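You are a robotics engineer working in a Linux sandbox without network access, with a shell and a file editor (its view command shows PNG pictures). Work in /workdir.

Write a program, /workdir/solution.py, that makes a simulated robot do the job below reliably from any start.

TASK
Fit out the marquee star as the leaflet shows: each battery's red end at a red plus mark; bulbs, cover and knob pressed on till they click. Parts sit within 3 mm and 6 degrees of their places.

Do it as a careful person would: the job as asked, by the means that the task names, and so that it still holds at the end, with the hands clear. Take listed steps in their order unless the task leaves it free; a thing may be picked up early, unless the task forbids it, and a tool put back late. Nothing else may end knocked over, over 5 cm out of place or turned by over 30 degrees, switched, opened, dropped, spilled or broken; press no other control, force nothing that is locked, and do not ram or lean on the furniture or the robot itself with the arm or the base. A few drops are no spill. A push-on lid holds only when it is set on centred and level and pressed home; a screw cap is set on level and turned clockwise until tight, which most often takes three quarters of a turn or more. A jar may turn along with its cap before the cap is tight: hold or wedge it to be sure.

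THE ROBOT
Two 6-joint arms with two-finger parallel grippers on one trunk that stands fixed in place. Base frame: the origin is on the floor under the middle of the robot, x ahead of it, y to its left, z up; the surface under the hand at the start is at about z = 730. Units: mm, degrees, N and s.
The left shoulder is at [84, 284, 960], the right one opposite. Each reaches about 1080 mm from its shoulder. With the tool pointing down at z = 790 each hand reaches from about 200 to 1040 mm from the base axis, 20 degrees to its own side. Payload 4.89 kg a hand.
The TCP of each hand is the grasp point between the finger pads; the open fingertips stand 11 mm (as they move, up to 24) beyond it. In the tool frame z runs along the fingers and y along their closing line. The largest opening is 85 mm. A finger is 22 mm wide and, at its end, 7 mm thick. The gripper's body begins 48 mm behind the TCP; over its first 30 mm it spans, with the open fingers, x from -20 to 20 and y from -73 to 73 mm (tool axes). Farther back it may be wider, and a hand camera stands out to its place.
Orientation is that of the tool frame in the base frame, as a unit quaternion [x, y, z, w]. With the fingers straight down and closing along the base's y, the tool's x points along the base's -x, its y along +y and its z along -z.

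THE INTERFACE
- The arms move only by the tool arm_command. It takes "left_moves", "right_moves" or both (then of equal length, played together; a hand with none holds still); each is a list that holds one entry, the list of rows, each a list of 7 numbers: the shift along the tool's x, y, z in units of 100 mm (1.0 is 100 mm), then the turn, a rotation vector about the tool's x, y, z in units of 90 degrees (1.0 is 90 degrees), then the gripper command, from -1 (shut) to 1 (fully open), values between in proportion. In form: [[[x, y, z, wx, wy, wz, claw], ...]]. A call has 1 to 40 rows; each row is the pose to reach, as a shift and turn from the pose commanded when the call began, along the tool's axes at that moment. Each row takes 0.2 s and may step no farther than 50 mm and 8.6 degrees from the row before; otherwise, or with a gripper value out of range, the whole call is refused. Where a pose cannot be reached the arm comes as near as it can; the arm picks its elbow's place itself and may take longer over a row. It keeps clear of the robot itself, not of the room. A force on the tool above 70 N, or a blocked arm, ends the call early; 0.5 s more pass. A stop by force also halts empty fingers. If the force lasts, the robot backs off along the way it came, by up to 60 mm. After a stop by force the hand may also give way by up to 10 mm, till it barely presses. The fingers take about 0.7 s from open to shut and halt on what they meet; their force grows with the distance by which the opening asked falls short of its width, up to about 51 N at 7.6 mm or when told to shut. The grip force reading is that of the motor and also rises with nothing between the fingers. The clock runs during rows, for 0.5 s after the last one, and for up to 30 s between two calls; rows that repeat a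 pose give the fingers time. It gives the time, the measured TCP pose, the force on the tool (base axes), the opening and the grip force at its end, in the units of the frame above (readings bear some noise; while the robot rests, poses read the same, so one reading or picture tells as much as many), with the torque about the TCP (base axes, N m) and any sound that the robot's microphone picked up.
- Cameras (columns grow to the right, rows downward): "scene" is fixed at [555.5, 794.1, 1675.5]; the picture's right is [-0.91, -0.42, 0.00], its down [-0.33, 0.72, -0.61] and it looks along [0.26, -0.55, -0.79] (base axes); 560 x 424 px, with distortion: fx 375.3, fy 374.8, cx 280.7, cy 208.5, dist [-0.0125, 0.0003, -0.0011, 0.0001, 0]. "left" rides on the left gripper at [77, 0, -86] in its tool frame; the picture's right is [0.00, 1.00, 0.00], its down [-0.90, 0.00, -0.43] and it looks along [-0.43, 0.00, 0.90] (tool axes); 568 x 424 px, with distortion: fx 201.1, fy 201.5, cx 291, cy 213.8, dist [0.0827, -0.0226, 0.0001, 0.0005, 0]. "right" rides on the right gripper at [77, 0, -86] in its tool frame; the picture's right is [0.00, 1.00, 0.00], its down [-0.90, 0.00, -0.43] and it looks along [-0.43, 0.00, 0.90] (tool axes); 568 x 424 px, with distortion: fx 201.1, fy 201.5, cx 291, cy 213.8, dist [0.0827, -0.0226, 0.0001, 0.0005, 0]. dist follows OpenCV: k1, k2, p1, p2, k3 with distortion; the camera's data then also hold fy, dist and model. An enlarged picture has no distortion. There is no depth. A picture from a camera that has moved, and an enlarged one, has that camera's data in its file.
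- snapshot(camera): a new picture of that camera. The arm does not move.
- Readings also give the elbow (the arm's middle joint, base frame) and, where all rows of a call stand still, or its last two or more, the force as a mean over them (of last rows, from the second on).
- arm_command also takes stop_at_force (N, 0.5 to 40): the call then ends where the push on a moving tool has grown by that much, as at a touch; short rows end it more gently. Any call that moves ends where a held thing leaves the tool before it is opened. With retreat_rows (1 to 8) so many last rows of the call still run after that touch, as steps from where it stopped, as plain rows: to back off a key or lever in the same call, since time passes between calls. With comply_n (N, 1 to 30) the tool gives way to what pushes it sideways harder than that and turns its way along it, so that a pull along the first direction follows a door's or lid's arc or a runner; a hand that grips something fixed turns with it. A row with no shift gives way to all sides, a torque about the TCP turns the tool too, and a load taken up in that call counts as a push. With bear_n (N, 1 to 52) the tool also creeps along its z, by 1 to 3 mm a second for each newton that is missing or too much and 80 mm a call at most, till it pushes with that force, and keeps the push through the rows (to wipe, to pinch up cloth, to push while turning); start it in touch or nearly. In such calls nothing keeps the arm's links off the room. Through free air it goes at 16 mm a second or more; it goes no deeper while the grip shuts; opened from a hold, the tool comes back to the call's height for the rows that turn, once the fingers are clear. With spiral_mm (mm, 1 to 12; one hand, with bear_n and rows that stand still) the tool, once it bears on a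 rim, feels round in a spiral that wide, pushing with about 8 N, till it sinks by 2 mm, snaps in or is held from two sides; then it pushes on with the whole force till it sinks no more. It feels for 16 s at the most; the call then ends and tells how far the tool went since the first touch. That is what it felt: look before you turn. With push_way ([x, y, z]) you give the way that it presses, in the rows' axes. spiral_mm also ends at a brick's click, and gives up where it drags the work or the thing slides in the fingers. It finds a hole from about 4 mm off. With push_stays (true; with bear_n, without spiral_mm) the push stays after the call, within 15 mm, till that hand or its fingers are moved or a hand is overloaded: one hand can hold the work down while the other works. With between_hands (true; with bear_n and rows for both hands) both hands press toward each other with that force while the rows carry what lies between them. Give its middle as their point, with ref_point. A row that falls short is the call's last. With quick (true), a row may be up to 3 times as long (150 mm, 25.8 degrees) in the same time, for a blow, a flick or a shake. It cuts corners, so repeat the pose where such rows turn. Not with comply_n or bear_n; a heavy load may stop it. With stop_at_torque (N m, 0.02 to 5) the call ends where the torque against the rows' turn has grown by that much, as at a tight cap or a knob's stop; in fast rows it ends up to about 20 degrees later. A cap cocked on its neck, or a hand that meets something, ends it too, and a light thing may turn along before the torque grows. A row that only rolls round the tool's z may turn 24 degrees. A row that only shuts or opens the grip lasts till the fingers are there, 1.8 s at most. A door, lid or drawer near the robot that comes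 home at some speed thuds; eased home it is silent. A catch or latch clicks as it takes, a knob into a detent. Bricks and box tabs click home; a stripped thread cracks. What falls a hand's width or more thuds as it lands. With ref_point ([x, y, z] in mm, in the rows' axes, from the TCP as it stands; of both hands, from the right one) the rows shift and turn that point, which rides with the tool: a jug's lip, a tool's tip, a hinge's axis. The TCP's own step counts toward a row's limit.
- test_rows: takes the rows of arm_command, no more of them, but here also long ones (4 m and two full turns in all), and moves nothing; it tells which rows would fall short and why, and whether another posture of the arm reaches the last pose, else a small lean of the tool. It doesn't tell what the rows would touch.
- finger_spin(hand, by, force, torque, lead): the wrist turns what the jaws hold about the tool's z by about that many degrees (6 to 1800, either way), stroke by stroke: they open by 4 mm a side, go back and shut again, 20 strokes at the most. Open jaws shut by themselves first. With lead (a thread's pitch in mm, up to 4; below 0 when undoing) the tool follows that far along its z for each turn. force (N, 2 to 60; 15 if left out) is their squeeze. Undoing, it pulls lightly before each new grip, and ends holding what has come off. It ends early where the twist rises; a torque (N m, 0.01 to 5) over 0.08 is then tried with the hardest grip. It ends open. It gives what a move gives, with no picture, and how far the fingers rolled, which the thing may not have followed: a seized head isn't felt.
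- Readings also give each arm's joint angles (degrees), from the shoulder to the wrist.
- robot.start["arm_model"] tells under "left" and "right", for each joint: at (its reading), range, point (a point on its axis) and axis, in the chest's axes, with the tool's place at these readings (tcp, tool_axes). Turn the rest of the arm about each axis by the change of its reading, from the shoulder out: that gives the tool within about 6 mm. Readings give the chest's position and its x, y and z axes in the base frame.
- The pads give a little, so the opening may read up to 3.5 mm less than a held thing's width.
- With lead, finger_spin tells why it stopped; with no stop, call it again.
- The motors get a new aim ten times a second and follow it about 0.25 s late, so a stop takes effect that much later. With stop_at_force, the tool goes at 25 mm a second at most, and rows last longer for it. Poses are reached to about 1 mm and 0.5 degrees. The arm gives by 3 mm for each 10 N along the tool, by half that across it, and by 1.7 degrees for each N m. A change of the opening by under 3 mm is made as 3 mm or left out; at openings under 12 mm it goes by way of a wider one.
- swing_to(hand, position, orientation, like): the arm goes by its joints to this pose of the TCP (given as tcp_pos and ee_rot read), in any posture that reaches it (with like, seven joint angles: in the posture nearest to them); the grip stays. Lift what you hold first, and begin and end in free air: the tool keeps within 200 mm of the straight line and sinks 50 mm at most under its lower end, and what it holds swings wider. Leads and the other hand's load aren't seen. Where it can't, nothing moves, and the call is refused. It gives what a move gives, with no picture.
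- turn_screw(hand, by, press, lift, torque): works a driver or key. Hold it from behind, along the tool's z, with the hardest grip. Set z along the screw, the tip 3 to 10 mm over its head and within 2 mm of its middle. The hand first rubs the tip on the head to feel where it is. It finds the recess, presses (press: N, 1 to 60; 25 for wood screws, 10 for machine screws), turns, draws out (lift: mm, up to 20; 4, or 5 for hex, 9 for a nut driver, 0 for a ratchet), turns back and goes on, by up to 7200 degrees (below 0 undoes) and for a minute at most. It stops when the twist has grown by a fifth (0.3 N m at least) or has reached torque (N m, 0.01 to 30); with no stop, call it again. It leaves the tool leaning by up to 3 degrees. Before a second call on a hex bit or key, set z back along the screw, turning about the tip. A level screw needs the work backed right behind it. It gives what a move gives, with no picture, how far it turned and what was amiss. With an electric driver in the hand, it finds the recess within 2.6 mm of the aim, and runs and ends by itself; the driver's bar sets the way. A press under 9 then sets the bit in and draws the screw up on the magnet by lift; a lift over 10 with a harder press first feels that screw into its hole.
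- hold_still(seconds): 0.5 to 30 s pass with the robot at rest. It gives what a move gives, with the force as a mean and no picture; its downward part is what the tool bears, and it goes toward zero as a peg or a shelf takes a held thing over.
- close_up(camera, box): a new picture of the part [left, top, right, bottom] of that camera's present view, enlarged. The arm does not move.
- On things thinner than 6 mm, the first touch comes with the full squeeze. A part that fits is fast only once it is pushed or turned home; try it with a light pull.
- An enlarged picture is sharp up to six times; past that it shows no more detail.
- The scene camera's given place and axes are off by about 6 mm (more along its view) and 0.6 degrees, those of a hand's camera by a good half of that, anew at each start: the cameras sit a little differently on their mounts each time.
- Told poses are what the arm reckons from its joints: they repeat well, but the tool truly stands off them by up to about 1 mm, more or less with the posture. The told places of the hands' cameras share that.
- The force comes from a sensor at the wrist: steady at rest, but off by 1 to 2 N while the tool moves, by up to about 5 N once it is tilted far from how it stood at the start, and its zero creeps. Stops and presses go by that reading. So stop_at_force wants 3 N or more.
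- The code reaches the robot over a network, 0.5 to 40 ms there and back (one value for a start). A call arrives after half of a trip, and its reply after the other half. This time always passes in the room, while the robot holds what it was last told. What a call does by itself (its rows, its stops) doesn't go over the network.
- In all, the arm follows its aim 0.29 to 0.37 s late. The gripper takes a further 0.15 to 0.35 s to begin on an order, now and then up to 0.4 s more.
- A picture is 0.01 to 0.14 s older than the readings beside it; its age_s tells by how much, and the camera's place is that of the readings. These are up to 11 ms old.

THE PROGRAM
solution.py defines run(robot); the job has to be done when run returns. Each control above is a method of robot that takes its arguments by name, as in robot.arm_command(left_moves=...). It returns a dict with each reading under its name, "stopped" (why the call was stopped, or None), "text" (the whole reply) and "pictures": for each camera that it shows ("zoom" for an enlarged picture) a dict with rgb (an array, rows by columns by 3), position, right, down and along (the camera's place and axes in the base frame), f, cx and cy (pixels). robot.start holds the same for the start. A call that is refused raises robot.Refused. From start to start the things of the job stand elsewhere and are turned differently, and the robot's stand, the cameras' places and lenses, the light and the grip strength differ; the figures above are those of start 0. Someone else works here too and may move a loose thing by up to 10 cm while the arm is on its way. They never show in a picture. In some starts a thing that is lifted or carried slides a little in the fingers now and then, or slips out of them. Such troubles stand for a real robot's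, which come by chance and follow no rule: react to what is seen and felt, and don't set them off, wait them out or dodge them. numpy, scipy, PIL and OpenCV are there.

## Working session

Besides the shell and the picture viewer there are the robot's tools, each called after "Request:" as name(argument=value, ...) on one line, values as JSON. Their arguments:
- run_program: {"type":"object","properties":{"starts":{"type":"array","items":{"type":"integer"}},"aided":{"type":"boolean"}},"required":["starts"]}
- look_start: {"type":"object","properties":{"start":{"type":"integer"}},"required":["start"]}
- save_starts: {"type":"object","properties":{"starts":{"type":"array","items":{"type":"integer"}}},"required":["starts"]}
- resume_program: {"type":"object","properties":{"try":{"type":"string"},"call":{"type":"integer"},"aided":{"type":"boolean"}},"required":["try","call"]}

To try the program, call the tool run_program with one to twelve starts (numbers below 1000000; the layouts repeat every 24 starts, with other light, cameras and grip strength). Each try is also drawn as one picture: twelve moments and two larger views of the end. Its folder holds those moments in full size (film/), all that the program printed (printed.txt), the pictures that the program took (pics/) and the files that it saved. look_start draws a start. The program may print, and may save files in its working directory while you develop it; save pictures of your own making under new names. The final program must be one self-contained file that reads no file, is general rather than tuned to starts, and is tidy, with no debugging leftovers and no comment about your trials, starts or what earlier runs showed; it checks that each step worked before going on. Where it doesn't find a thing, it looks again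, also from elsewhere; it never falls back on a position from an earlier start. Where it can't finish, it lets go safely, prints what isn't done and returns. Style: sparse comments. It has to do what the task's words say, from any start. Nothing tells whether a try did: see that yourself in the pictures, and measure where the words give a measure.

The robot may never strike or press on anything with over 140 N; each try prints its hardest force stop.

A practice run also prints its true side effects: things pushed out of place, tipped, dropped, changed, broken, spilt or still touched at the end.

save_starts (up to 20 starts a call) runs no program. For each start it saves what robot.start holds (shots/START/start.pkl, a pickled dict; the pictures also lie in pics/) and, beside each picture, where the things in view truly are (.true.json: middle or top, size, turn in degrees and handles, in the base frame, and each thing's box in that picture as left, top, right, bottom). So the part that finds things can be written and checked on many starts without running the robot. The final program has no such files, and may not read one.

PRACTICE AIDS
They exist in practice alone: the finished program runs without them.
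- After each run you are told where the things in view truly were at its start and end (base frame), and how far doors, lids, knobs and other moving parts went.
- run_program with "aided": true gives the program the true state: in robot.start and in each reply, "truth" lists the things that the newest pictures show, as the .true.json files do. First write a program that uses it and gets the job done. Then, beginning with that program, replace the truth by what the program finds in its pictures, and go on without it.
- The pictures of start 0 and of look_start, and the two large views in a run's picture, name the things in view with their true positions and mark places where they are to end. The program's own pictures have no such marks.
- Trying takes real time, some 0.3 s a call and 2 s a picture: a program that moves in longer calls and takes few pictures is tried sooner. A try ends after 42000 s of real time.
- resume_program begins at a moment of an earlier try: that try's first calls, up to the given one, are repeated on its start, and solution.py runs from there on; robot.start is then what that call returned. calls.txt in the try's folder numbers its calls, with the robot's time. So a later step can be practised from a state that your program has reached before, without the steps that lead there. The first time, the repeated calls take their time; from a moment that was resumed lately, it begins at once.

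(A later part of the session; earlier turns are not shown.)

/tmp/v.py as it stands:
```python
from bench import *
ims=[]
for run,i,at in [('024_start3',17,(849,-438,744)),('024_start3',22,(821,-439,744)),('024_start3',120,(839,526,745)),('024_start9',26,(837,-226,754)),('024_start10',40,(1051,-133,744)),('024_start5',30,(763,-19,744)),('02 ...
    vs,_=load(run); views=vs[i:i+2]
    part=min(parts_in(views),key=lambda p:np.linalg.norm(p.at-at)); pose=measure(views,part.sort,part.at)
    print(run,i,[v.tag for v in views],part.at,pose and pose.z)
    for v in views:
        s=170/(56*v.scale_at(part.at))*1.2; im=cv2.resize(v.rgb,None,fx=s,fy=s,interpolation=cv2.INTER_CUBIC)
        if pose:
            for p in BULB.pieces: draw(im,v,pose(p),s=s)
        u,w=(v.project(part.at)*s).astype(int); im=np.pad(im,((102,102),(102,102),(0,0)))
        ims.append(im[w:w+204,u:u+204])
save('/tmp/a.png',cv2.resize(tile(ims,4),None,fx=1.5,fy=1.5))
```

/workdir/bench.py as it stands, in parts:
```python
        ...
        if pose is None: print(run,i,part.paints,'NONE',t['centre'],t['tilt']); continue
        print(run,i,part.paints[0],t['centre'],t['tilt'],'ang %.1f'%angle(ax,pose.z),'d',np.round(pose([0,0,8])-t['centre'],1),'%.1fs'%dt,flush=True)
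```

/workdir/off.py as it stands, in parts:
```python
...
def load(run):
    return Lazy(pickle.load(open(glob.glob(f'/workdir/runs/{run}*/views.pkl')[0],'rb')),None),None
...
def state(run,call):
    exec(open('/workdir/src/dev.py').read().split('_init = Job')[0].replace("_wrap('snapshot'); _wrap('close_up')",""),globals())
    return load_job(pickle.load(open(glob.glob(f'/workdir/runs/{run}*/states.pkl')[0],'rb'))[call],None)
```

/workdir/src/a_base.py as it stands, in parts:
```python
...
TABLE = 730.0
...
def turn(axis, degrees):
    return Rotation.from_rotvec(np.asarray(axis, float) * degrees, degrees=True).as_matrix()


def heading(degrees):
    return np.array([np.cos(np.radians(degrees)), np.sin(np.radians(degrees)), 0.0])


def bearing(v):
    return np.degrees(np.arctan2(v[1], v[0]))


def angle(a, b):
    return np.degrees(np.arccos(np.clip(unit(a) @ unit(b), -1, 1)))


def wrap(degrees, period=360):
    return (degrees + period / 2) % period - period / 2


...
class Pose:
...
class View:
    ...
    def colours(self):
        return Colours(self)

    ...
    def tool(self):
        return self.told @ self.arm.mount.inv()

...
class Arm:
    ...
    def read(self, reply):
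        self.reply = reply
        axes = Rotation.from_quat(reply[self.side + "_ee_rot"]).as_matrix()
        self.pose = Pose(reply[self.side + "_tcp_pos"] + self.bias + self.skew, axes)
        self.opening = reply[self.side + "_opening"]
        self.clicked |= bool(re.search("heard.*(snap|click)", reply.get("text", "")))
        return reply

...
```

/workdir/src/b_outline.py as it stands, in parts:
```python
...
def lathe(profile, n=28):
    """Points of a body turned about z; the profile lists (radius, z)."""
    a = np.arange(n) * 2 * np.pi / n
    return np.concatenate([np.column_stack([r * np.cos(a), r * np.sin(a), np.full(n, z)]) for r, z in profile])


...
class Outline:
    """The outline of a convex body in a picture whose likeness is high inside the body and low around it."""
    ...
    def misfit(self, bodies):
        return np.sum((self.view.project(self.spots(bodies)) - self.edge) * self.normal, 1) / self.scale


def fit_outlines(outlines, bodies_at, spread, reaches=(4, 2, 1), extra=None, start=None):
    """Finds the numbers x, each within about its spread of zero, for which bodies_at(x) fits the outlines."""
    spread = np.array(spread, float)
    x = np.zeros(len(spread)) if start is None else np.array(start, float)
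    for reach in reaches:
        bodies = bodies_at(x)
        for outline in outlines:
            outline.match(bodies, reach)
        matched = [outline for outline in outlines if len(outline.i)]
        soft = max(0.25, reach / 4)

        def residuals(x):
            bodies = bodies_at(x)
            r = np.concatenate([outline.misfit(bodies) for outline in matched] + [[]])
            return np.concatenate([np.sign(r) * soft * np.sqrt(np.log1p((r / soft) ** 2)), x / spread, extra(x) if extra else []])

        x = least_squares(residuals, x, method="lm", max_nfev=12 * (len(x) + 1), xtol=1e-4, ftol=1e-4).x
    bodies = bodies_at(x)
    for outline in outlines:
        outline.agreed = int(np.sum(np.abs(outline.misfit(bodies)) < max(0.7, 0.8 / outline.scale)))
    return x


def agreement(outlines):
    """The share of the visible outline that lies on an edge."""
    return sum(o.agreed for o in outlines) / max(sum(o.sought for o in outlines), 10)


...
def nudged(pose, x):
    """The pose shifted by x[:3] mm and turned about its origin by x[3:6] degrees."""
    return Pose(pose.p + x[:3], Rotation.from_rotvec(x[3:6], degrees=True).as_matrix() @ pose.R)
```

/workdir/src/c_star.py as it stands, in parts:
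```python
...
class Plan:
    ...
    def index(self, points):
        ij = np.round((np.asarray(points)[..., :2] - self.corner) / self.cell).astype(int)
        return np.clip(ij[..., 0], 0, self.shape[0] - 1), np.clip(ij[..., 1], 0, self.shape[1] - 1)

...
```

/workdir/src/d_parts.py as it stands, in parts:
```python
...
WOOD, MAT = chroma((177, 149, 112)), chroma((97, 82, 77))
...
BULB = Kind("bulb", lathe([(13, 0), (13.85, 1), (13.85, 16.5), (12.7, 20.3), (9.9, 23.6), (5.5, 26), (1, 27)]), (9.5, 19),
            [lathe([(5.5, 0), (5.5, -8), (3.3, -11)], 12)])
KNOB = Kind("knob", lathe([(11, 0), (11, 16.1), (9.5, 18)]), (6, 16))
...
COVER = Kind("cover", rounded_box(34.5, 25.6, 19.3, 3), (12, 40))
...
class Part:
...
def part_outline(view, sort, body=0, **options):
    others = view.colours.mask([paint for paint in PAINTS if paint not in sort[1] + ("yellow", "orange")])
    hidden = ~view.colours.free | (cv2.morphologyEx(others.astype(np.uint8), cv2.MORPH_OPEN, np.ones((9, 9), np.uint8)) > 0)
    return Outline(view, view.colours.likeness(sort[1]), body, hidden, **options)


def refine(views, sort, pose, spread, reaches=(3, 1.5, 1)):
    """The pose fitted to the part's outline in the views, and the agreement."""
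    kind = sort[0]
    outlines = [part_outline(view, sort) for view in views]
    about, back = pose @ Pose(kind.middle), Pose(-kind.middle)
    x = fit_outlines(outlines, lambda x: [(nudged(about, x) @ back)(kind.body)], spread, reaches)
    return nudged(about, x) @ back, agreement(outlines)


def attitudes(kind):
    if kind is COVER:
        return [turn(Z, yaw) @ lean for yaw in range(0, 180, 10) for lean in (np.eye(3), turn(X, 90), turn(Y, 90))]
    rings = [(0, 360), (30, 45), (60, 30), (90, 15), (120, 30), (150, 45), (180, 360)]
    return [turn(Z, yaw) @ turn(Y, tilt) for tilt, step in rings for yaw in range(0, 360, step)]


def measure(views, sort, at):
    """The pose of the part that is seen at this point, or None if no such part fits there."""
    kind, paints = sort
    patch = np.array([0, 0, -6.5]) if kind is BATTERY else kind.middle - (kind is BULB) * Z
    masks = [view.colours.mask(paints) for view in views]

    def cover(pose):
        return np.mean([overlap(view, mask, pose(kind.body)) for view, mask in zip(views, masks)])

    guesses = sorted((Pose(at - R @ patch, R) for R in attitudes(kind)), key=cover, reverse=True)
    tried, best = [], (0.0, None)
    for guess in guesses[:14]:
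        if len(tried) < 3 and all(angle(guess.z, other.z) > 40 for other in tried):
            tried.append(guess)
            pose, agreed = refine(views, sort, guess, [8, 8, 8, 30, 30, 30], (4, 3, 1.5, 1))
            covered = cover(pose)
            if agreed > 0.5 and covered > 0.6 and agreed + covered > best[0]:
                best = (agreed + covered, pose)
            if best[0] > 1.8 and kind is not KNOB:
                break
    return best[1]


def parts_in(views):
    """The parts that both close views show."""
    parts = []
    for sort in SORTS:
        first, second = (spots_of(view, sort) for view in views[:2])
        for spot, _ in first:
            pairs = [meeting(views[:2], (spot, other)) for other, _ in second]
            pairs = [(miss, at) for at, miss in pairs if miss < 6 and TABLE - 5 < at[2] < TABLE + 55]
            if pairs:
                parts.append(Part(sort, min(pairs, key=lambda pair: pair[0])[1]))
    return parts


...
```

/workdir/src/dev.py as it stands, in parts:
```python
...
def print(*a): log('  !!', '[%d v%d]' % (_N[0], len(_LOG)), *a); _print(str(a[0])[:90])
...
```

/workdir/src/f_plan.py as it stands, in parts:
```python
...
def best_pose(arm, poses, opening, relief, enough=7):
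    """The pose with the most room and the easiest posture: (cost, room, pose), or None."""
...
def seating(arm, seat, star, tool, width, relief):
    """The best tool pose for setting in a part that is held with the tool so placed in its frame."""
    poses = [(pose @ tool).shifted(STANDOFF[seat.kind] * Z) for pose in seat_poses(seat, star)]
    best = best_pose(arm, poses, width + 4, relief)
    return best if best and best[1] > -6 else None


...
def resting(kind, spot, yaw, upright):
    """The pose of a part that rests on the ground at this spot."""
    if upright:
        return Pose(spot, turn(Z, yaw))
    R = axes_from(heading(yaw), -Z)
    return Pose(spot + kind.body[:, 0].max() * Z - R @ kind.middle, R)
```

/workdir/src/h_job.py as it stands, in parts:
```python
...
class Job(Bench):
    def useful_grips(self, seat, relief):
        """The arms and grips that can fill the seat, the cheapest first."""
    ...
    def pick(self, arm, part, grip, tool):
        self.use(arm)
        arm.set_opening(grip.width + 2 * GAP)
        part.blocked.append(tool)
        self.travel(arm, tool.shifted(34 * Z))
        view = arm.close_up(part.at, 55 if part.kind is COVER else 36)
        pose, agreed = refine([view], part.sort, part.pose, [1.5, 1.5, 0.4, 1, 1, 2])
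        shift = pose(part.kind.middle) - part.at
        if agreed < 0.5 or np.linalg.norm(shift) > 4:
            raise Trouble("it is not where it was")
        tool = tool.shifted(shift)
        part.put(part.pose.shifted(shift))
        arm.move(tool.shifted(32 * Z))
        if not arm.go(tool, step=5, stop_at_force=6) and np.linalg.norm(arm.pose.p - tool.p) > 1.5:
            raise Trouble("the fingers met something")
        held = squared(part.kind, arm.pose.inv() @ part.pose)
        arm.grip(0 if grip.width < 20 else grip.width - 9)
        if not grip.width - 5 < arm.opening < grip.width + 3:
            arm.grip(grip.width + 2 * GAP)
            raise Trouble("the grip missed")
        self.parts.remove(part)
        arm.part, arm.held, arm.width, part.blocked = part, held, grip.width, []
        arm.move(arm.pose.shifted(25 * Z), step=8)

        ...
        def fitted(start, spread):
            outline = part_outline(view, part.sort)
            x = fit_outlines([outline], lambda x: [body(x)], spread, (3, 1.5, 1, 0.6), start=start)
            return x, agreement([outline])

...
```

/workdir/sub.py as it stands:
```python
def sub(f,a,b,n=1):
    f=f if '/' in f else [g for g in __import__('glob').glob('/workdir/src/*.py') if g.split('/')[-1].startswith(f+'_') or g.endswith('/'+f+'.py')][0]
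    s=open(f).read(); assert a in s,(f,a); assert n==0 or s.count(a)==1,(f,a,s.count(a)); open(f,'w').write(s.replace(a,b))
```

View /tmp/a.png

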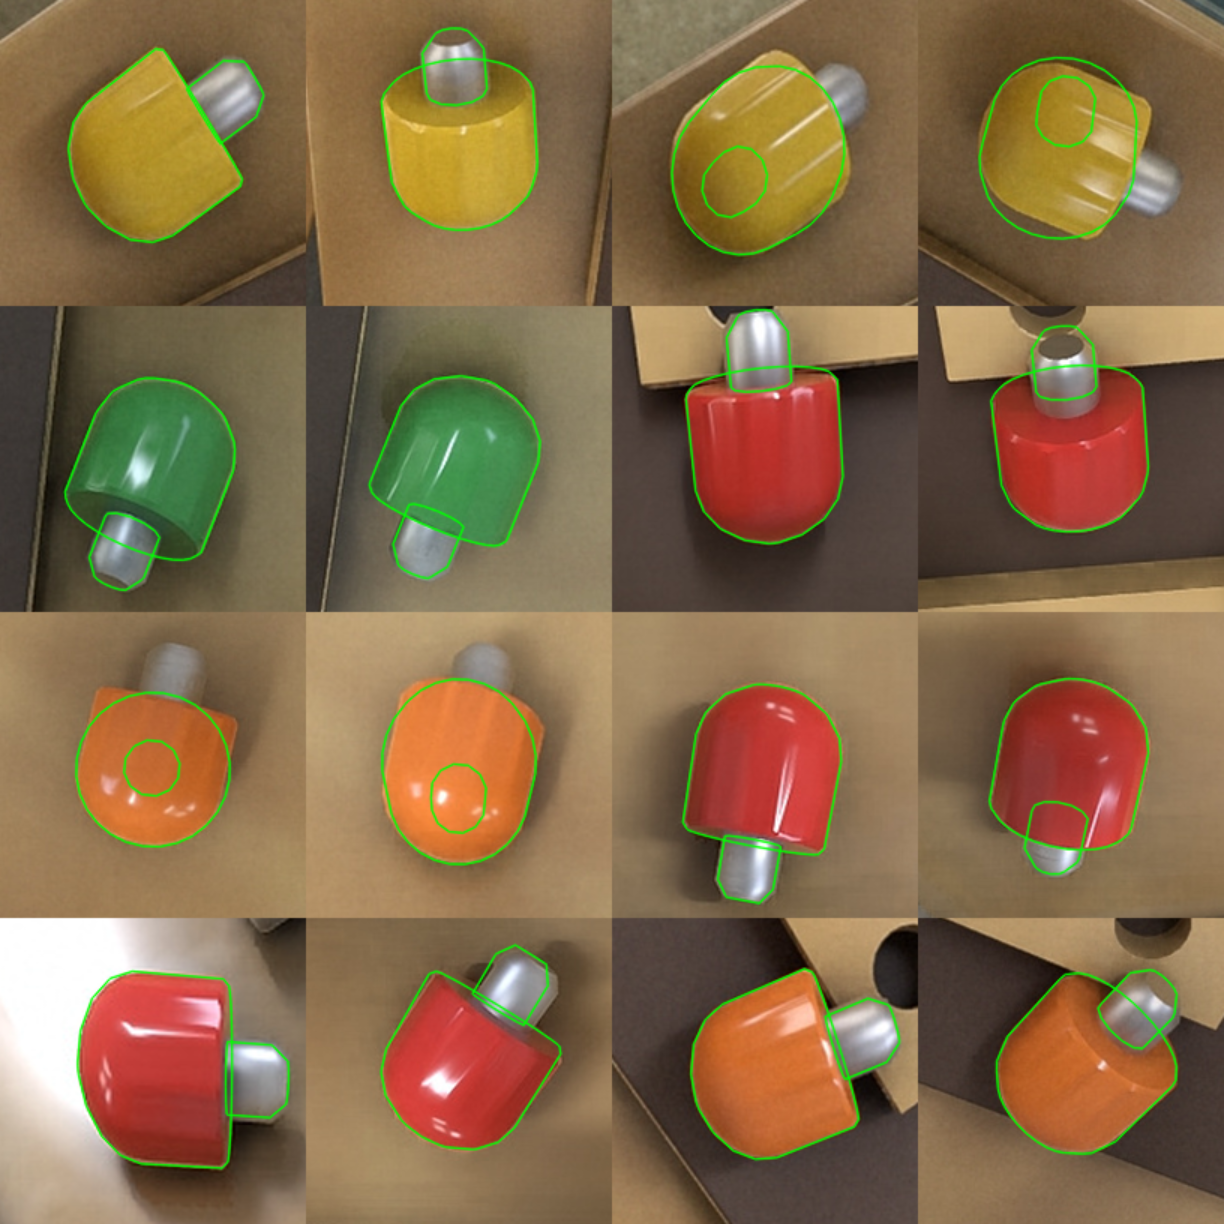

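```bash
cd /workdir && cat > /tmp/e.py <<'E'
from sub import sub
sub('d','''    def mask(self, paints):''','''    def metal(self):
        return (np.clip(1.1 - np.abs(self.chroma / WOOD), 0, 1) * np.clip(self.value / 130, 0, 1)).astype(np.float32)

    def mask(self, paints):''')
sub('d','''    outlines = [part_outline(view, sort) for view in views]
    about, back = pose @ Pose(kind.middle), Pose(-kind.middle)
    x = fit_outlines(outlines, lambda x: [(nudged(about, x) @ back)(kind.body)], spread, reaches)
    return nudged(about, x) @ back, agreement(outlines)''',
'''    outlines = [part_outline(view, sort, beside=range(1, len(kind.pieces))) for view in views]
    stems = [Outline(view, view.colours.metal(), 1, beside=(0,)) for view in views if kind is BULB]
    about, back = pose @ Pose(kind.middle), Pose(-kind.middle)
    x = fit_outlines(outlines + stems, lambda x: list(map(nudged(about, x) @ back, kind.pieces)), spread, reaches)
    return nudged(about, x) @ back, agreement(outlines)''')
sub('d','''[lathe([(5.5, 0), (5.5, -8), (3.3, -11)], 12)]''','''[lathe([(5.5, 0), (5.5, -8), (3.3, -11)], 16)]''')
sub('d','''    for guess in guesses[:14]:
        if len(tried) < 3 and all(angle(guess.z, other.z) > 40 for other in tried):
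            tried.append(guess)
            pose, agreed = refine(views, sort, guess, [8, 8, 8, 30, 30, 30], (4, 3, 1.5, 1))
            covered = cover(pose)
            if agreed > 0.5 and covered > 0.6 and agreed + covered > best[0]:
                best = (agreed + covered, pose)
            if best[0] > 1.8 and kind is not KNOB:
                break''','''    for guess in guesses:
        if len(tried) < (12 if kind is BULB else 4) and all(angle(guess.z, other.z) > 40 for other in tried):
            tried.append(guess)
            pose, agreed = refine(views, sort, guess, [8, 8, 8, 30, 30, 30], (4, 3, 1.5, 1))
            covered = cover(pose)
            if agreed > 0.5 and covered > 0.6 and agreed + covered > best[0] and pose(kind.solid)[:, 2].min() > TABLE - 4:
                best = (agreed + covered, pose)
            if best[0] > 1.85 and len(tried) > 2:
                break''')
E
PYTHONPATH=. python3 /tmp/e.py
python3 - <<'E'
s=open('/workdir/bench.py').read()
s=s.replace("""'ang %.1f'%angle(ax,pose.z),""","""'ang %.1f'%abs(angle(pose.z,Z)-t['tilt']),'yaw %.1f'%(wrap(bearing(pose.z)-t['yaw']-90,180) if t['tilt']==90 else 0),""")
open('/workdir/bench.py','w').write(s)
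E
cat > bench.sh <<'E'
./py bench.py 024_start1 024_start2 024_start3 024_start5 019_start0 > /tmp/b1.txt 2>&1 &
./py bench.py 024_start6 024_start7 024_start9 024_start10 019_start4 019_start8 > /tmp/b2.txt 2>&1; wait
cat /tmp/b1.txt /tmp/b2.txt | python3 -c "
import sys,re,numpy as np
A=[];B=[];T=[]
for l in sys.stdin:
    m=re.search(r'ang ([\d.]+) yaw ([-\d.]+).* ([\d.]+)s',l)
    if not m or float(m[1])>3 or abs(float(m[2]))>3: print(l.strip())
    if m: A.append(float(m[1])); B.append(abs(float(m[2]))); T.append(float(m[3]))
print(len(A),np.percentile(A,[50,75,90,95]),np.percentile(B,[50,75,90,95]),np.mean(T))"
E
bash bench.sh; ./py /tmp/v.py
```

```text
024_start2 82 blue [847.0, 414.0, 758.0] 0 ang 3.2 yaw 0.0 d [0.9 0.4 0.1] 0.2s
024_start2 96 purple [922.0, -224.0, 753.0] 95 ang 3.2 yaw 0.0 d [ 1.  -0.1 -0. ] 0.2s
024_start5 80 red [785.0, 485.0, 758.0] 0 ang 5.1 yaw 0.0 d [0.9 1.2 0.1] 0.8s
024_start6 54 green [760.0, -208.0, 758.0] 0 ang 4.4 yaw 0.0 d [0.3 1.5 0.3] 0.2s
024_start6 79 orange [866.0, -198.0, 753.0] 97 ang 10.3 yaw 0.0 d [-0.4  1.7 -0.2] 0.8s
024_start9 26 red [837.0, -226.0, 754.0] 99 ang 17.4 yaw 0.0 d [ 0.3  0.9 -1. ] 0.9s
019_start4 29 yellow [929.0, -467.0, 746.0] 115 ang 6.3 yaw 0.0 d [-0.8 -0.7 -0.2] 0.9s
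019_start8 38 blue [885.0, 310.0, 758.0] 0 ang 3.8 yaw 0.0 d [ 1.2  0.1 -0.7] 0.8s
019_start8 38 orange [885.0, 235.0, 758.0] 0 ang 178.4 yaw 0.0 d [0.8 0.3 2.5] 0.9s
110 [0.9  1.6  2.8  4.13] [0.5 0.9 1.3 1.5] 0.28
024_start3 17 ['inspect', 'inspect'] [ 851.13 -437.32  748.51] [1.   0.08 0.02]
024_start3 22 ['inspect', 'inspect'] [ 819.33 -440.52  745.47] [0.99 0.1  0.05]
024_start3 120 ['inspect', 'inspect'] [833.09 527.62 747.42] [-0.84  0.34 -0.43]
024_start9 26 ['inspect', 'inspect'] [ 841.7  -224.68  756.62] [0.98 0.11 0.15]
024_start10 40 ['inspect', 'inspect'] [1047.52 -135.26  750.56] [-0.96 -0.29 -0.02]
024_start5 30 ['inspect', 'inspect'] [763.09 -19.54 748.64] [-0.17 -0.99 -0.  ]
024_start5 39 ['inspect', 'inspect'] [708.17 -23.95 744.52] [-0.52 -0.84  0.13]
024_start6 79 ['inspect', 'inspect'] [ 870.64 -197.92  753.36] [ 0.98 -0.21  0.06]
```

View /tmp/a.png

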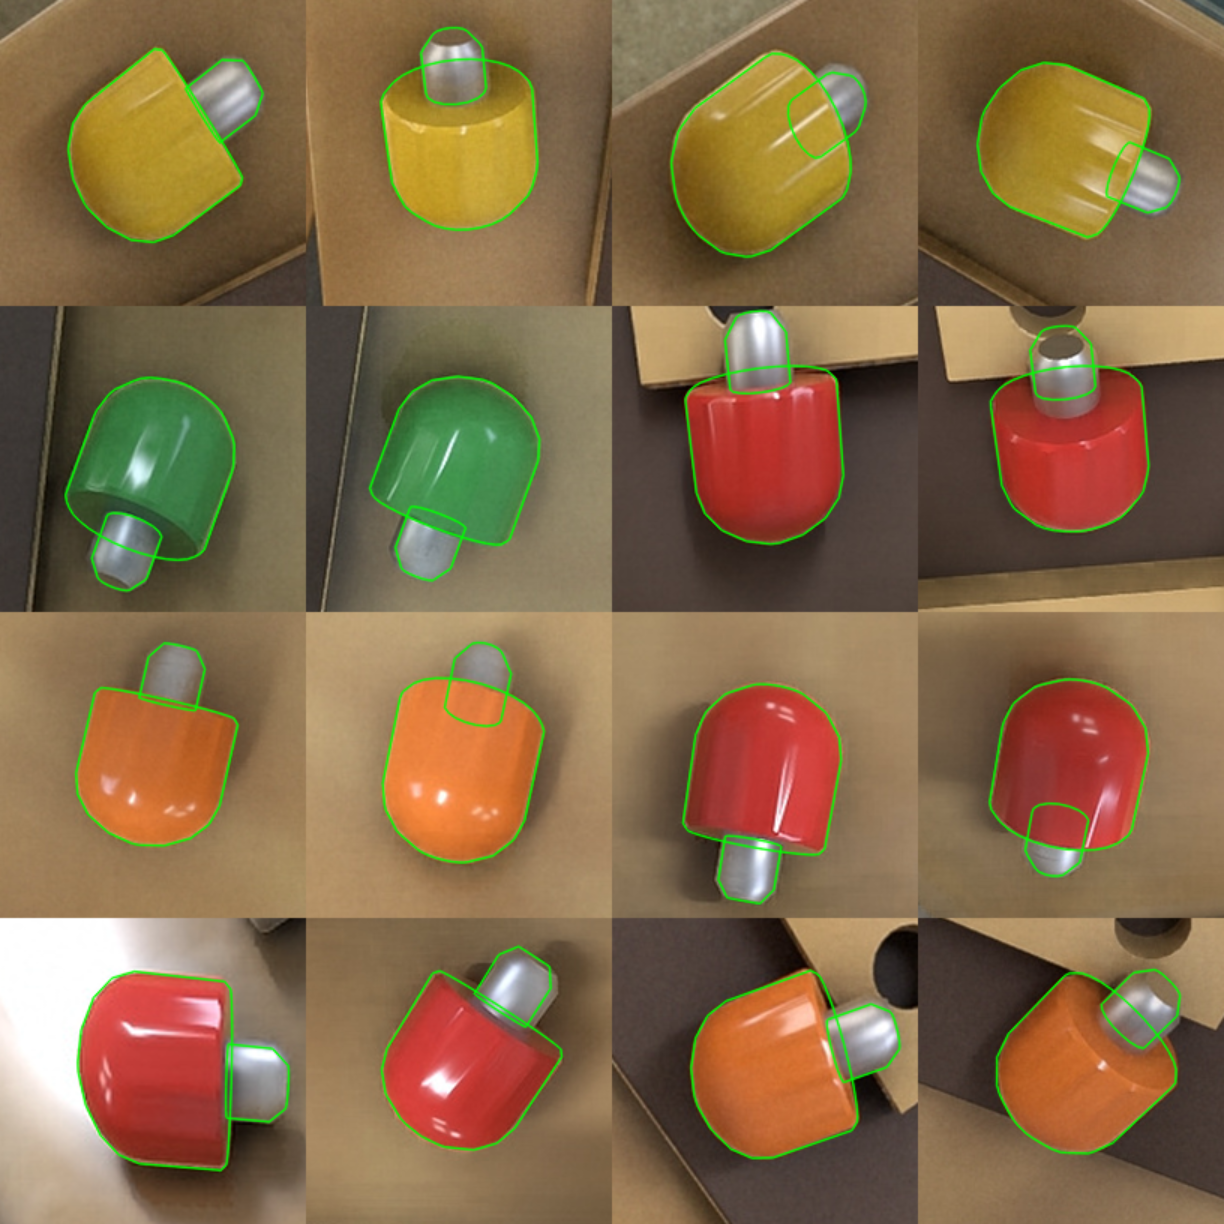

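```bash
cd /workdir && cat > /tmp/e.py <<'E'
from sub import sub
sub('b','''        outline.agreed = int(np.sum(np.abs(outline.misfit(bodies)) < max(0.7, 0.8 / outline.scale)))''',
'''        misfit = np.abs(outline.misfit(bodies))
        outline.agreed = int(np.sum(misfit < max(0.7, 0.8 / outline.scale)))
        outline.merit = np.sum(1 / (1 + (misfit / 0.3) ** 2))''')
sub('d','''    """The pose fitted to the part's outline in the views, and the agreement."""''','''    """The pose fitted to the part's outline in the views, the agreement, and how closely it fits."""''')
sub('d','''    return nudged(about, x) @ back, agreement(outlines)
''','''    merit = sum(o.merit for o in outlines + stems) / max(sum(o.sought for o in outlines + stems), 10)
    return nudged(about, x) @ back, agreement(outlines), merit
''')
s=open('src/d_parts.py').read()
a=s.index('    guesses = sorted((Pose(at - R @ patch'); b=s.index('def parts_in')
s=s[:a]+'''    def fitted(guess):
        pose, agreed, merit = refine(views, sort, guess, [8, 8, 8, 30, 30, 30], (4, 3, 1.5, 1))
        covered = cover(pose)
        possible = pose(kind.solid)[:, 2].min() > TABLE - 4 and (kind is not BULB or pose.z[2] > -0.96)
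        return (merit + covered, pose) if agreed > 0.5 and covered > 0.6 and possible else (0.0, None)

    tried = []
    for guess in sorted((Pose(at - R @ patch, R) for R in attitudes(kind)), key=cover, reverse=True):
        if len(tried) < (10 if kind is BULB else 4) and all(angle(guess.z, other.z) > 40 for other in tried):
            tried.append(guess)
    best = max(map(fitted, tried), key=lambda fit: fit[0])
    if best[1] and kind is not COVER:
        about, back = best[1] @ Pose(kind.middle), Pose(-kind.middle)
        near = [about @ Pose(R=turn(heading(way), 16)) @ back for way in range(0, 360, 60)]
        best = max([best, *map(fitted, near)], key=lambda fit: fit[0])
    return best[1]


'''+s[b:]
open('src/d_parts.py','w').write(s)
sub('h','''pose, agreed = refine([view]''','''pose, agreed, _ = refine([view]''')
E
PYTHONPATH=. python3 /tmp/e.py; bash bench.sh; ./py /tmp/v.py
```

```text
024_start2 63 red [761.0, -274.0, 753.0] 90 ang 5.2 yaw -0.3 d [ 0.8  0.2 -0.1] 1.2s
024_start2 82 blue [847.0, 414.0, 758.0] 0 ang 3.6 yaw 0.0 d [0.9 0.5 0. ] 1.2s
024_start2 96 purple [922.0, -224.0, 753.0] 95 ang 11.4 yaw 0.0 d [ 1.1 -0.2  0.4] 1.2s
024_start3 102 orange [784.0, 338.0, 753.0] 94 ang 5.0 yaw 0.0 d [-1.   0.1  0.2] 1.2s
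024_start5 80 red [785.0, 485.0, 758.0] 0 ang 6.1 yaw 0.0 d [-0.4  1.   0.9] 1.3s
024_start5 80 green [803.0, 531.0, 753.0] 90 ang 4.2 yaw 0.5 d [ 0.4  0.5 -0.3] 1.5s
019_start0 56 green [785.0, -135.0, 758.0] 0 ang 5.6 yaw 0.0 d [0.4 0.1 0.1] 1.2s
019_start0 75 orange [740.0, 367.0, 753.0] 90 ang 7.4 yaw -1.8 d [0.9 0.4 0.3] 1.4s
024_start6 54 green [760.0, -208.0, 758.0] 0 ang 3.3 yaw 0.0 d [0.3 1.3 0.4] 1.2s
024_start6 79 orange [866.0, -198.0, 753.0] 97 ang 10.1 yaw 0.0 d [-0.4  1.7 -0.2] 1.2s
024_start6 88 purple [702.0, 475.0, 753.0] 90 ang 6.2 yaw -0.8 d [-0.7  1.1  0.7] 1.1s
024_start7 111 green [880.0, 424.0, 753.0] 90 ang 8.5 yaw 0.9 d [ 0.2 -0.2 -0.4] 1.3s
024_start9 26 red [837.0, -226.0, 754.0] 99 ang 8.4 yaw 0.0 d [0.4 1.  0.7] 1.1s
024_start9 35 blue [1008.0, 300.0, 744.0] 90 ang 10.7 yaw 0.9 d [ 0.3  1.1 -0.8] 1.1s
024_start10 31 blue [1010.0, 382.0, 753.0] 90 ang 6.5 yaw 2.1 d [ 0.4 -0.7 -0.6] 1.2s
024_start10 98 blue [812.0, 482.0, 753.0] 90 ang 5.8 yaw -1.0 d [ 0.3 -0.8  0.2] 1.2s
019_start8 38 blue [885.0, 310.0, 758.0] 0 ang 3.8 yaw 0.0 d [ 0.4  0.4 -0.2] 1.2s
019_start8 48 purple [977.0, 434.0, 753.0] 90 ang 5.0 yaw 0.7 d [0.4 0.6 0.2] 1.3s
110 [1.    1.775 5.24  6.995] [0.45  0.9   1.41  1.755] 1.22
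024_start3 17 ['inspect', 'inspect'] [ 851.13 -437.32  748.51] [1.   0.08 0.02]
024_start3 22 ['inspect', 'inspect'] [ 819.33 -440.52  745.47] [ 0.99  0.1  -0.  ]
024_start3 120 ['inspect', 'inspect'] [833.09 527.62 747.42] [-0.84  0.34 -0.42]
024_start9 26 ['inspect', 'inspect'] [ 841.7  -224.68  756.62] [ 0.95  0.07 -0.3 ]
024_start10 40 ['inspect', 'inspect'] [1047.52 -135.26  750.56] [-0.96 -0.29  0.01]
024_start5 30 ['inspect', 'inspect'] [763.09 -19.54 748.64] [-0.17 -0.99  0.  ]
024_start5 39 ['inspect', 'inspect'] [708.17 -23.95 744.52] [-0.57 -0.82  0.02]
024_start6 79 ['inspect', 'inspect'] [ 870.64 -197.92  753.36] [ 0.98 -0.21  0.05]
```

```bash
cd /workdir && cat > /tmp/e.py <<'E'
from sub import sub
sub('b','''        misfit = np.abs(outline.misfit(bodies))
        outline.agreed = int(np.sum(misfit < max(0.7, 0.8 / outline.scale)))
        outline.merit = np.sum(1 / (1 + (misfit / 0.3) ** 2))''','''        outline.agreed = int(np.sum(np.abs(outline.misfit(bodies)) < max(0.7, 0.8 / outline.scale)))''')
sub('d','''    """The pose fitted to the part's outline in the views, the agreement, and how closely it fits."""''','''    """The pose fitted to the part's outline in the views, and the agreement."""''')
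sub('d','''    merit = sum(o.merit for o in outlines + stems) / max(sum(o.sought for o in outlines + stems), 10)
    return nudged(about, x) @ back, agreement(outlines), merit
''','''    return nudged(about, x) @ back, agreement(outlines)
''')
s=open('src/d_parts.py').read()
a=s.index('    def fitted(guess):'); b=s.index('def parts_in')
s=s[:a]+'''    tried, best = [], (0.0, None)
    for guess in sorted((Pose(at - R @ patch, R) for R in attitudes(kind)), key=cover, reverse=True):
        if len(tried) < (12 if kind is BULB else 4) and all(angle(guess.z, other.z) > 40 for other in tried):
            tried.append(guess)
            pose, agreed = refine(views, sort, guess, [8, 8, 8, 30, 30, 30], (4, 3, 1.5, 1))
            covered = cover(pose)
            possible = pose(kind.solid)[:, 2].min() > TABLE - 4 and (kind is not BULB or pose.z[2] > -0.96)
            if possible and agreed > 0.5 and covered > 0.6 and agreed + covered > best[0]:
                best = (agreed + covered, pose)
            if best[0] > 1.85 and len(tried) > 2:
                break
    return best[1]


'''+s[b:]
open('src/d_parts.py','w').write(s)
sub('h','''pose, agreed, _ = refine([view]''','''pose, agreed = refine([view]''')
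E
PYTHONPATH=. python3 /tmp/e.py; bash bench.sh; sed -n '/== knob/,$p' runs/024_start6/log.txt | grep -v '^    \[' | cut -c1-200 | head -40
```

```text
024_start2 82 blue [847.0, 414.0, 758.0] 0 ang 3.2 yaw 0.0 d [0.9 0.4 0.1] 0.2s
024_start2 96 purple [922.0, -224.0, 753.0] 95 ang 3.2 yaw 0.0 d [ 1.  -0.1 -0. ] 0.2s
024_start5 80 red [785.0, 485.0, 758.0] 0 ang 5.1 yaw 0.0 d [0.9 1.2 0.1] 0.8s
024_start6 54 green [760.0, -208.0, 758.0] 0 ang 4.4 yaw 0.0 d [0.3 1.5 0.3] 0.2s
024_start6 79 orange [866.0, -198.0, 753.0] 97 ang 10.3 yaw 0.0 d [-0.4  1.7 -0.2] 0.8s
024_start9 26 red [837.0, -226.0, 754.0] 99 ang 17.4 yaw 0.0 d [ 0.3  0.9 -1. ] 0.9s
019_start4 29 yellow [929.0, -467.0, 746.0] 115 ang 6.3 yaw 0.0 d [-0.8 -0.7 -0.2] 0.8s
019_start8 38 blue [885.0, 310.0, 758.0] 0 ang 3.8 yaw 0.0 d [ 1.2  0.1 -0.7] 0.8s
110 [0.9  1.6  2.53 3.53] [0.5 0.9 1.3 1.5] 0.2590909090909091
== knob [call 497, view 112]
  choose_pick v115 [787. 219. 741.] [ 0.25 -0.97 -0.03] ('left', False, array([-0.01,  0.03, -1.  ]), np.float64(-3.8), np.float64(7.0))
  pick v116 [ 0.4  0.4 -0. ] 100.0 21.3
  choose_rest v116 [760. 172. 760.] [ 0.  0. -1.] -0.2
  check_hold v117 [-0.1  0.   0.2 -0.  -0.6 -0. ] 100.0 21.3
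  choose_pick v120 [761. 172. 741.] [1.   0.   0.03] ('left', False, array([ 0.03,  0.  , -1.  ]), np.float64(-2.2), np.float64(14.0))
  pick v121 [-0.2 -0.2  0. ] 100.0 21.3
  choose_rest v121 [760. 172. 760.] [ 0.  0. -1.] -0.5
  check_hold v122 [ 0.4  0.   0.1  0.   0.3 -0. ] 100.0 21.3
  choose_pick v125 [760. 172. 740.] [1.   0.02 0.01] ('left', False, array([ 0.01,  0.  , -1.  ]), np.float64(-0.1), np.float64(12.8))
  pick v126 [ 0.2 -0.   0. ] 100.0 21.3
  choose_rest v126 [759. 172. 759.] [-0.  0. -1.] -0.3
  check_hold v127 [ 0.1  0.  -0.3 -0.   0.6 -0. ] 100.0 21.3
  choose_pick v130 [759. 172. 741.] [ 1.   -0.    0.02] ('left', False, array([ 0.02, -0.  , -1.  ]), np.float64(1.8), np.float64(14.4))
  pick v131 [-0.4 -0.  -0. ] 100.0 21.3
  choose_rest v131 [760. 172. 760.] [ 0.  0. -1.] -0.5
  check_hold v132 [ 0.2 -0.   0.  -0.   0.3 -0. ] 100.0 21.3
  choose_pick v135 [759. 172. 740.] [1.   0.02 0.02] ('left', False, array([ 0.02,  0.  , -1.  ]), np.float64(3.8), np.float64(13.3))
  pick v136 [0.4 0.1 0. ] 100.0 21.3
  choose_rest v136 [760. 172. 761.] [-0.  0. -1.] -0.5
  check_hold v137 [-0.1 -0.  -0.4 -0.   0.6 -0. ] 100.0 21.3
  choose_pick v140 [760. 172. 741.] [1.   0.01 0.02] ('left', False, array([ 0.02,  0.  , -1.  ]), np.float64(5.8), np.float64(14.4))
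  pick v141 [-0.3  0.   0. ] 100.0 21.3
  choose_rest v141 [760. 172. 760.] [ 0.  0. -1.] -0.4
  check_hold v142 [ 0.3  0.   0.1  0.   0.3 -0. ] 100.0 21.3
  choose_pick v145 [760. 172. 741.] [1.   0.   0.01] ('left', False, array([ 0.01,  0.  , -1.  ]), np.float64(7.8), np.float64(14.7))
  pick v146 [-0.4  0.  -0. ] 100.0 21.3
  choose_rest v146 [760. 172. 760.] [ 0.  0. -1.] -0.4
  check_hold v147 [ 0.1  0.   0.   0.   0.1 -0. ] 100.0 21.3
  choose_pick v150 [760. 173. 741.] [1.   0.   0.01] ('left', False, array([ 0.01,  0.  , -1.  ]), np.float64(9.8), np.float64(14.0))
  pick v151 [-0.2  0.1  0. ] 100.0 21.3
  choose_rest v151 [760. 172. 760.] [ 0.  0. -1.] -0.4
  check_hold v152 [ 0.3  0.   0.1 -0.   0.4 -0. ] 100.0 21.3
  choose_pick v155 [760. 172. 740.] [1.   0.   0.02] ('left', False, array([ 0.02,  0.  , -1.  ]), np.float64(11.9), np.float64(12.9))
  pick v156 [0.  0.2 0.1] 100.0 21.3
  choose_rest v156 [760. 172. 760.] [ 0.  0. -1.] -0.5
  check_hold v157 [ 0.1 -0.  -0.4 -0.   0.7 -0. ] 100.0 21.3
  choose_pick v160 [760. 172. 740.] [1.   0.   0.03] ('left', False, array([ 0.03,  0.  , -1.  ]), np.float64(13.9), np.float64(12.8))
  pick v161 [-0.1  0.2  0. ] 100.0 21.3
  choose_rest v161 [760. 172. 760.] [-0.01  0.   -1.  ] -0.5
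```

```bash
cd /workdir && cat > /tmp/k.py <<'E'
from off import *
import pickle
S=pickle.load(open(glob.glob('/workdir/runs/024_start6/states.pkl')[0],'rb')); print([k for k in S if k>490][:6])
job=state('024_start6',[k for k in S if k>497][0])
seat=[s for s in job.seats if s.kind is KNOB][0]
part=[p for p in job.parts if p.kind is KNOB][0]
relief=job.relief(without=part)
for cost,arm,grip in job.useful_grips(seat,relief):
    print(arm.side,round(cost,1),grip.tool.p,grip.tool.z, seating(arm,seat,job.star,grip.tool,grip.width,relief)[:2])
    for spot in ([760,172,730],[740,-90,730]):
      out=[]
      for yaw in range(0,360,30):
        rest=resting(KNOB,np.array(spot,float),yaw,False)
        b=best_pose(arm,[rest@grip.tool],31,relief); out.append(b and round(b[1],1))
      print('   ',out)
E
./py /tmp/k.py
```

```text
[497, 517, 537, 557, 577, 597]
left 0.0 [-11.15   0.    26.93] [ 0.57  0.   -0.82] (np.float64(-7.35), np.float64(7.0))
    [None, None, np.float64(-1.3), np.float64(-1.3), np.float64(-1.3), np.float64(-1.3), None, np.float64(-57.7), np.float64(-48.8), np.float64(-50.8), None, None]
    [None, None, np.float64(-69.7), np.float64(-69.7), np.float64(-26.5), None, np.float64(-1.3), np.float64(-1.3), np.float64(-1.3), None, None, None]
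right 0.0 [-11.15   0.    26.93] [ 0.57  0.   -0.82] (np.float64(-7.35), np.float64(7.0))
    [None, None, None, None, None, np.float64(-1.3), np.float64(-56.2), None, np.float64(-48.8), np.float64(-50.8), np.float64(-50.8), None]
    [None, None, None, np.float64(-69.7), np.float64(-26.5), np.float64(-21.4), np.float64(-1.3), None, np.float64(-1.3), np.float64(-1.3), np.float64(-1.3), None]
left 0.5 [-8.22  0.   28.62] [ 0.42  0.   -0.91] (np.float64(-7.35), np.float64(7.0))
    [None, None, np.float64(-18.6), np.float64(-15.5), np.float64(-15.5), np.float64(-60.9), None, np.float64(-84.1), np.float64(-75.2), np.float64(-93.5), None, None]
    [None, None, np.float64(-115.2), np.float64(-117.8), np.float64(-61.0), None, np.float64(-56.5), np.float64(-12.8), None, None, None, None]
right 0.5 [-8.22  0.   28.62] [ 0.42  0.   -0.91] (np.float64(-7.35), np.float64(7.0))
    [None, None, None, None, None, np.float64(-15.5), np.float64(-73.8), None, np.float64(-79.3), np.float64(-93.5), None, None]
    [None, None, None, None, np.float64(-61.0), np.float64(-52.7), None, None, np.float64(-21.1), np.float64(-15.5), np.float64(-15.5), None]
left 0.7 [-14.59   0.    25.84] [ 0.57  0.   -0.82] (np.float64(-7.35), np.float64(7.0))
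    [None, None, np.float64(7.3), np.float64(7.3), np.float64(7.3), np.float64(7.3), None, np.float64(-49.1), np.float64(-31.4), np.float64(-33.3), None, None]
    [None, None, np.float64(-61.1), np.float64(-61.1), np.float64(-17.9), None, np.float64(7.3), np.float64(7.3), np.float64(7.3), None, None, None]
right 0.7 [-14.59   0.    25.84] [ 0.57  0.   -0.82] (np.float64(-7.35), np.float64(7.0))
    [None, None, None, None, None, np.float64(7.3), np.float64(-47.6), None, np.float64(-31.4), np.float64(-33.3), np.float64(-33.3), None]
    [None, None, None, np.float64(-61.1), np.float64(-17.9), np.float64(-12.7), np.float64(7.3), None, np.float64(7.3), np.float64(7.3), np.float64(7.3), None]
```

```bash
cd /workdir && cat > /tmp/e.py <<'E'
from sub import sub
sub('h','''self.useful_grips(seat, relief)[:4] if seat''','''self.useful_grips(seat, relief) if seat''')
E
PYTHONPATH=. python3 /tmp/e.py; grep -n "==\|!!\|FAILED" runs/024_start10/log.txt | tail -32 | cut -c1-150 | head -16; python3 - <<'E'
import json,glob
for s in range(24):
    f=glob.glob(f'/workdir/shots/{s}/**/*scene*.true.json',recursive=True)[0]
    T=json.load(open(f))['things']
    print(s,T[0]['centre'][:2],[(t['name'][-4:],*map(int,t['centre']),t['tilt']) for t in T[1:] if t['centre'][0]>985 or t['centre'][0]<T[0]['centre'][0]-175 or (t['tilt'] not in(0,90,9) and t['tilt']>105) or (t['name'][-4:]!='bulb' and t['tilt'] not in (0,9))])
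E
```

```text
108:== inner green bulb [call 281, view 68]
127:== outer red bulb [call 325, view 77]
149:  !! [372 v88] outer red bulb: the fingers met something
154:  !! [383 v92] outer red bulb: it is not where it was
165:== outer blue bulb [call 412, view 98]
184:== outer orange bulb [call 455, view 107]
211:== outer purple bulb [call 523, view 120]
212:  inspect v122 FAILED ('purple',) [1026. -261.  751.]
213:  !! [527 v122] outer purple bulb: no place to look from
215:  !! [530 v123] outer purple bulb: no place to look from
217:  !! [533 v124] outer purple bulb: no place to look from
219:  !! [536 v125] outer purple bulb: no place to look from
221:  !! [539 v126] outer purple bulb: no place to look from
223:  !! [542 v127] outer purple bulb: no place to look from
225:  !! [545 v128] outer purple bulb: no place to look from
227:  !! [548 v129] outer purple bulb: no place to look from
0 [799.0, 100.0] [('knob', 627, 267, 741, 90)]
1 [801.0, 104.0] [('over', 631, 316, 747, 10), ('knob', 625, 496, 741, 90)]
2 [844.0, 105.0] [('tery', 729, -138, 750, 8), ('tery', 725, -243, 750, 8), ('bulb', 999, -132, 744, 90)]
3 [799.0, 50.0] [('bulb', 613, 356, 744, 90), ('bulb', 839, 526, 745, 115), ('bulb', 1017, -360, 744, 90), ('over', 642, 276, 745, 10)]
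4 [799.0, 50.0] [('tery', 689, -315, 750, 8), ('bulb', 929, -467, 746, 115), ('over', 627, 341, 747, 12)]
5 [793.0, 101.0] []
6 [780.0, 48.0] [('tery', 685, -330, 750, 8), ('bulb', 1015, 467, 744, 90), ('over', 634, 352, 746, 11), ('knob', 787, 218, 741, 90)]
7 [799.0, 50.0] []
8 [899.0, 7.0] [('tery', 779, -235, 750, 8), ('tery', 773, -340, 750, 8), ('bulb', 936, 305, 754, 115), ('bulb', 1023, -158, 744, 90), ('bulb', 718, 217, 744, 90), ('bulb', 1084, -325, 744, 90), ('bulb', 1046, 207, 744, 90), ('knob', 715, 279, 741, 90)]
9 [830.0, 111.0] [('bulb', 1108, 374, 744, 90), ('bulb', 1012, -129, 744, 90), ('bulb', 1008, 300, 744, 90)]
10 [880.0, 114.0] [('bulb', 1051, -133, 744, 90), ('bulb', 995, 475, 753, 90), ('bulb', 1030, -269, 748, 149), ('bulb', 1010, 382, 753, 90)]
11 [799.0, 100.0] [('over', 664, 286, 747, 11)]
12 [792.0, 152.0] [('tery', 698, -200, 750, 8), ('bulb', 983, 476, 745, 115)]
13 [849.0, 100.0] [('bulb', 1033, 483, 744, 90), ('bulb', 1074, 324, 744, 90)]
14 [799.0, 50.0] [('bulb', 930, 320, 745, 115)]
15 [801.0, 50.0] [('bulb', 992, 498, 744, 90)]
16 [792.0, 62.0] []
17 [881.0, 97.0] [('tery', 799, -250, 750, 8), ('bulb', 1041, -178, 744, 90), ('bulb', 914, -157, 754, 115), ('bulb', 1032, 435, 753, 90), ('bulb', 998, -247, 753, 90), ('bulb', 997, 310, 753, 90)]
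18 [782.0, 99.0] [('knob', 625, 345, 741, 90)]
19 [786.0, 56.0] []
20 [899.0, 50.0] [('tery', 799, -300, 750, 8), ('bulb', 919, 180, 745, 115), ('bulb', 1051, -356, 745, 115), ('bulb', 1005, 292, 753, 90)]
21 [857.0, 105.0] [('bulb', 1014, -130, 744, 90), ('bulb', 1018, 326, 744, 90)]
22 [857.0, 57.0] [('tery', 749, -195, 750, 8), ('bulb', 1003, 381, 744, 90), ('bulb', 997, -126, 744, 90), ('knob', 678, 398, 748, 0)]
23 [801.0, 153.0] [('tery', 678, -120, 750, 8), ('bulb', 937, 387, 745, 115)]
```

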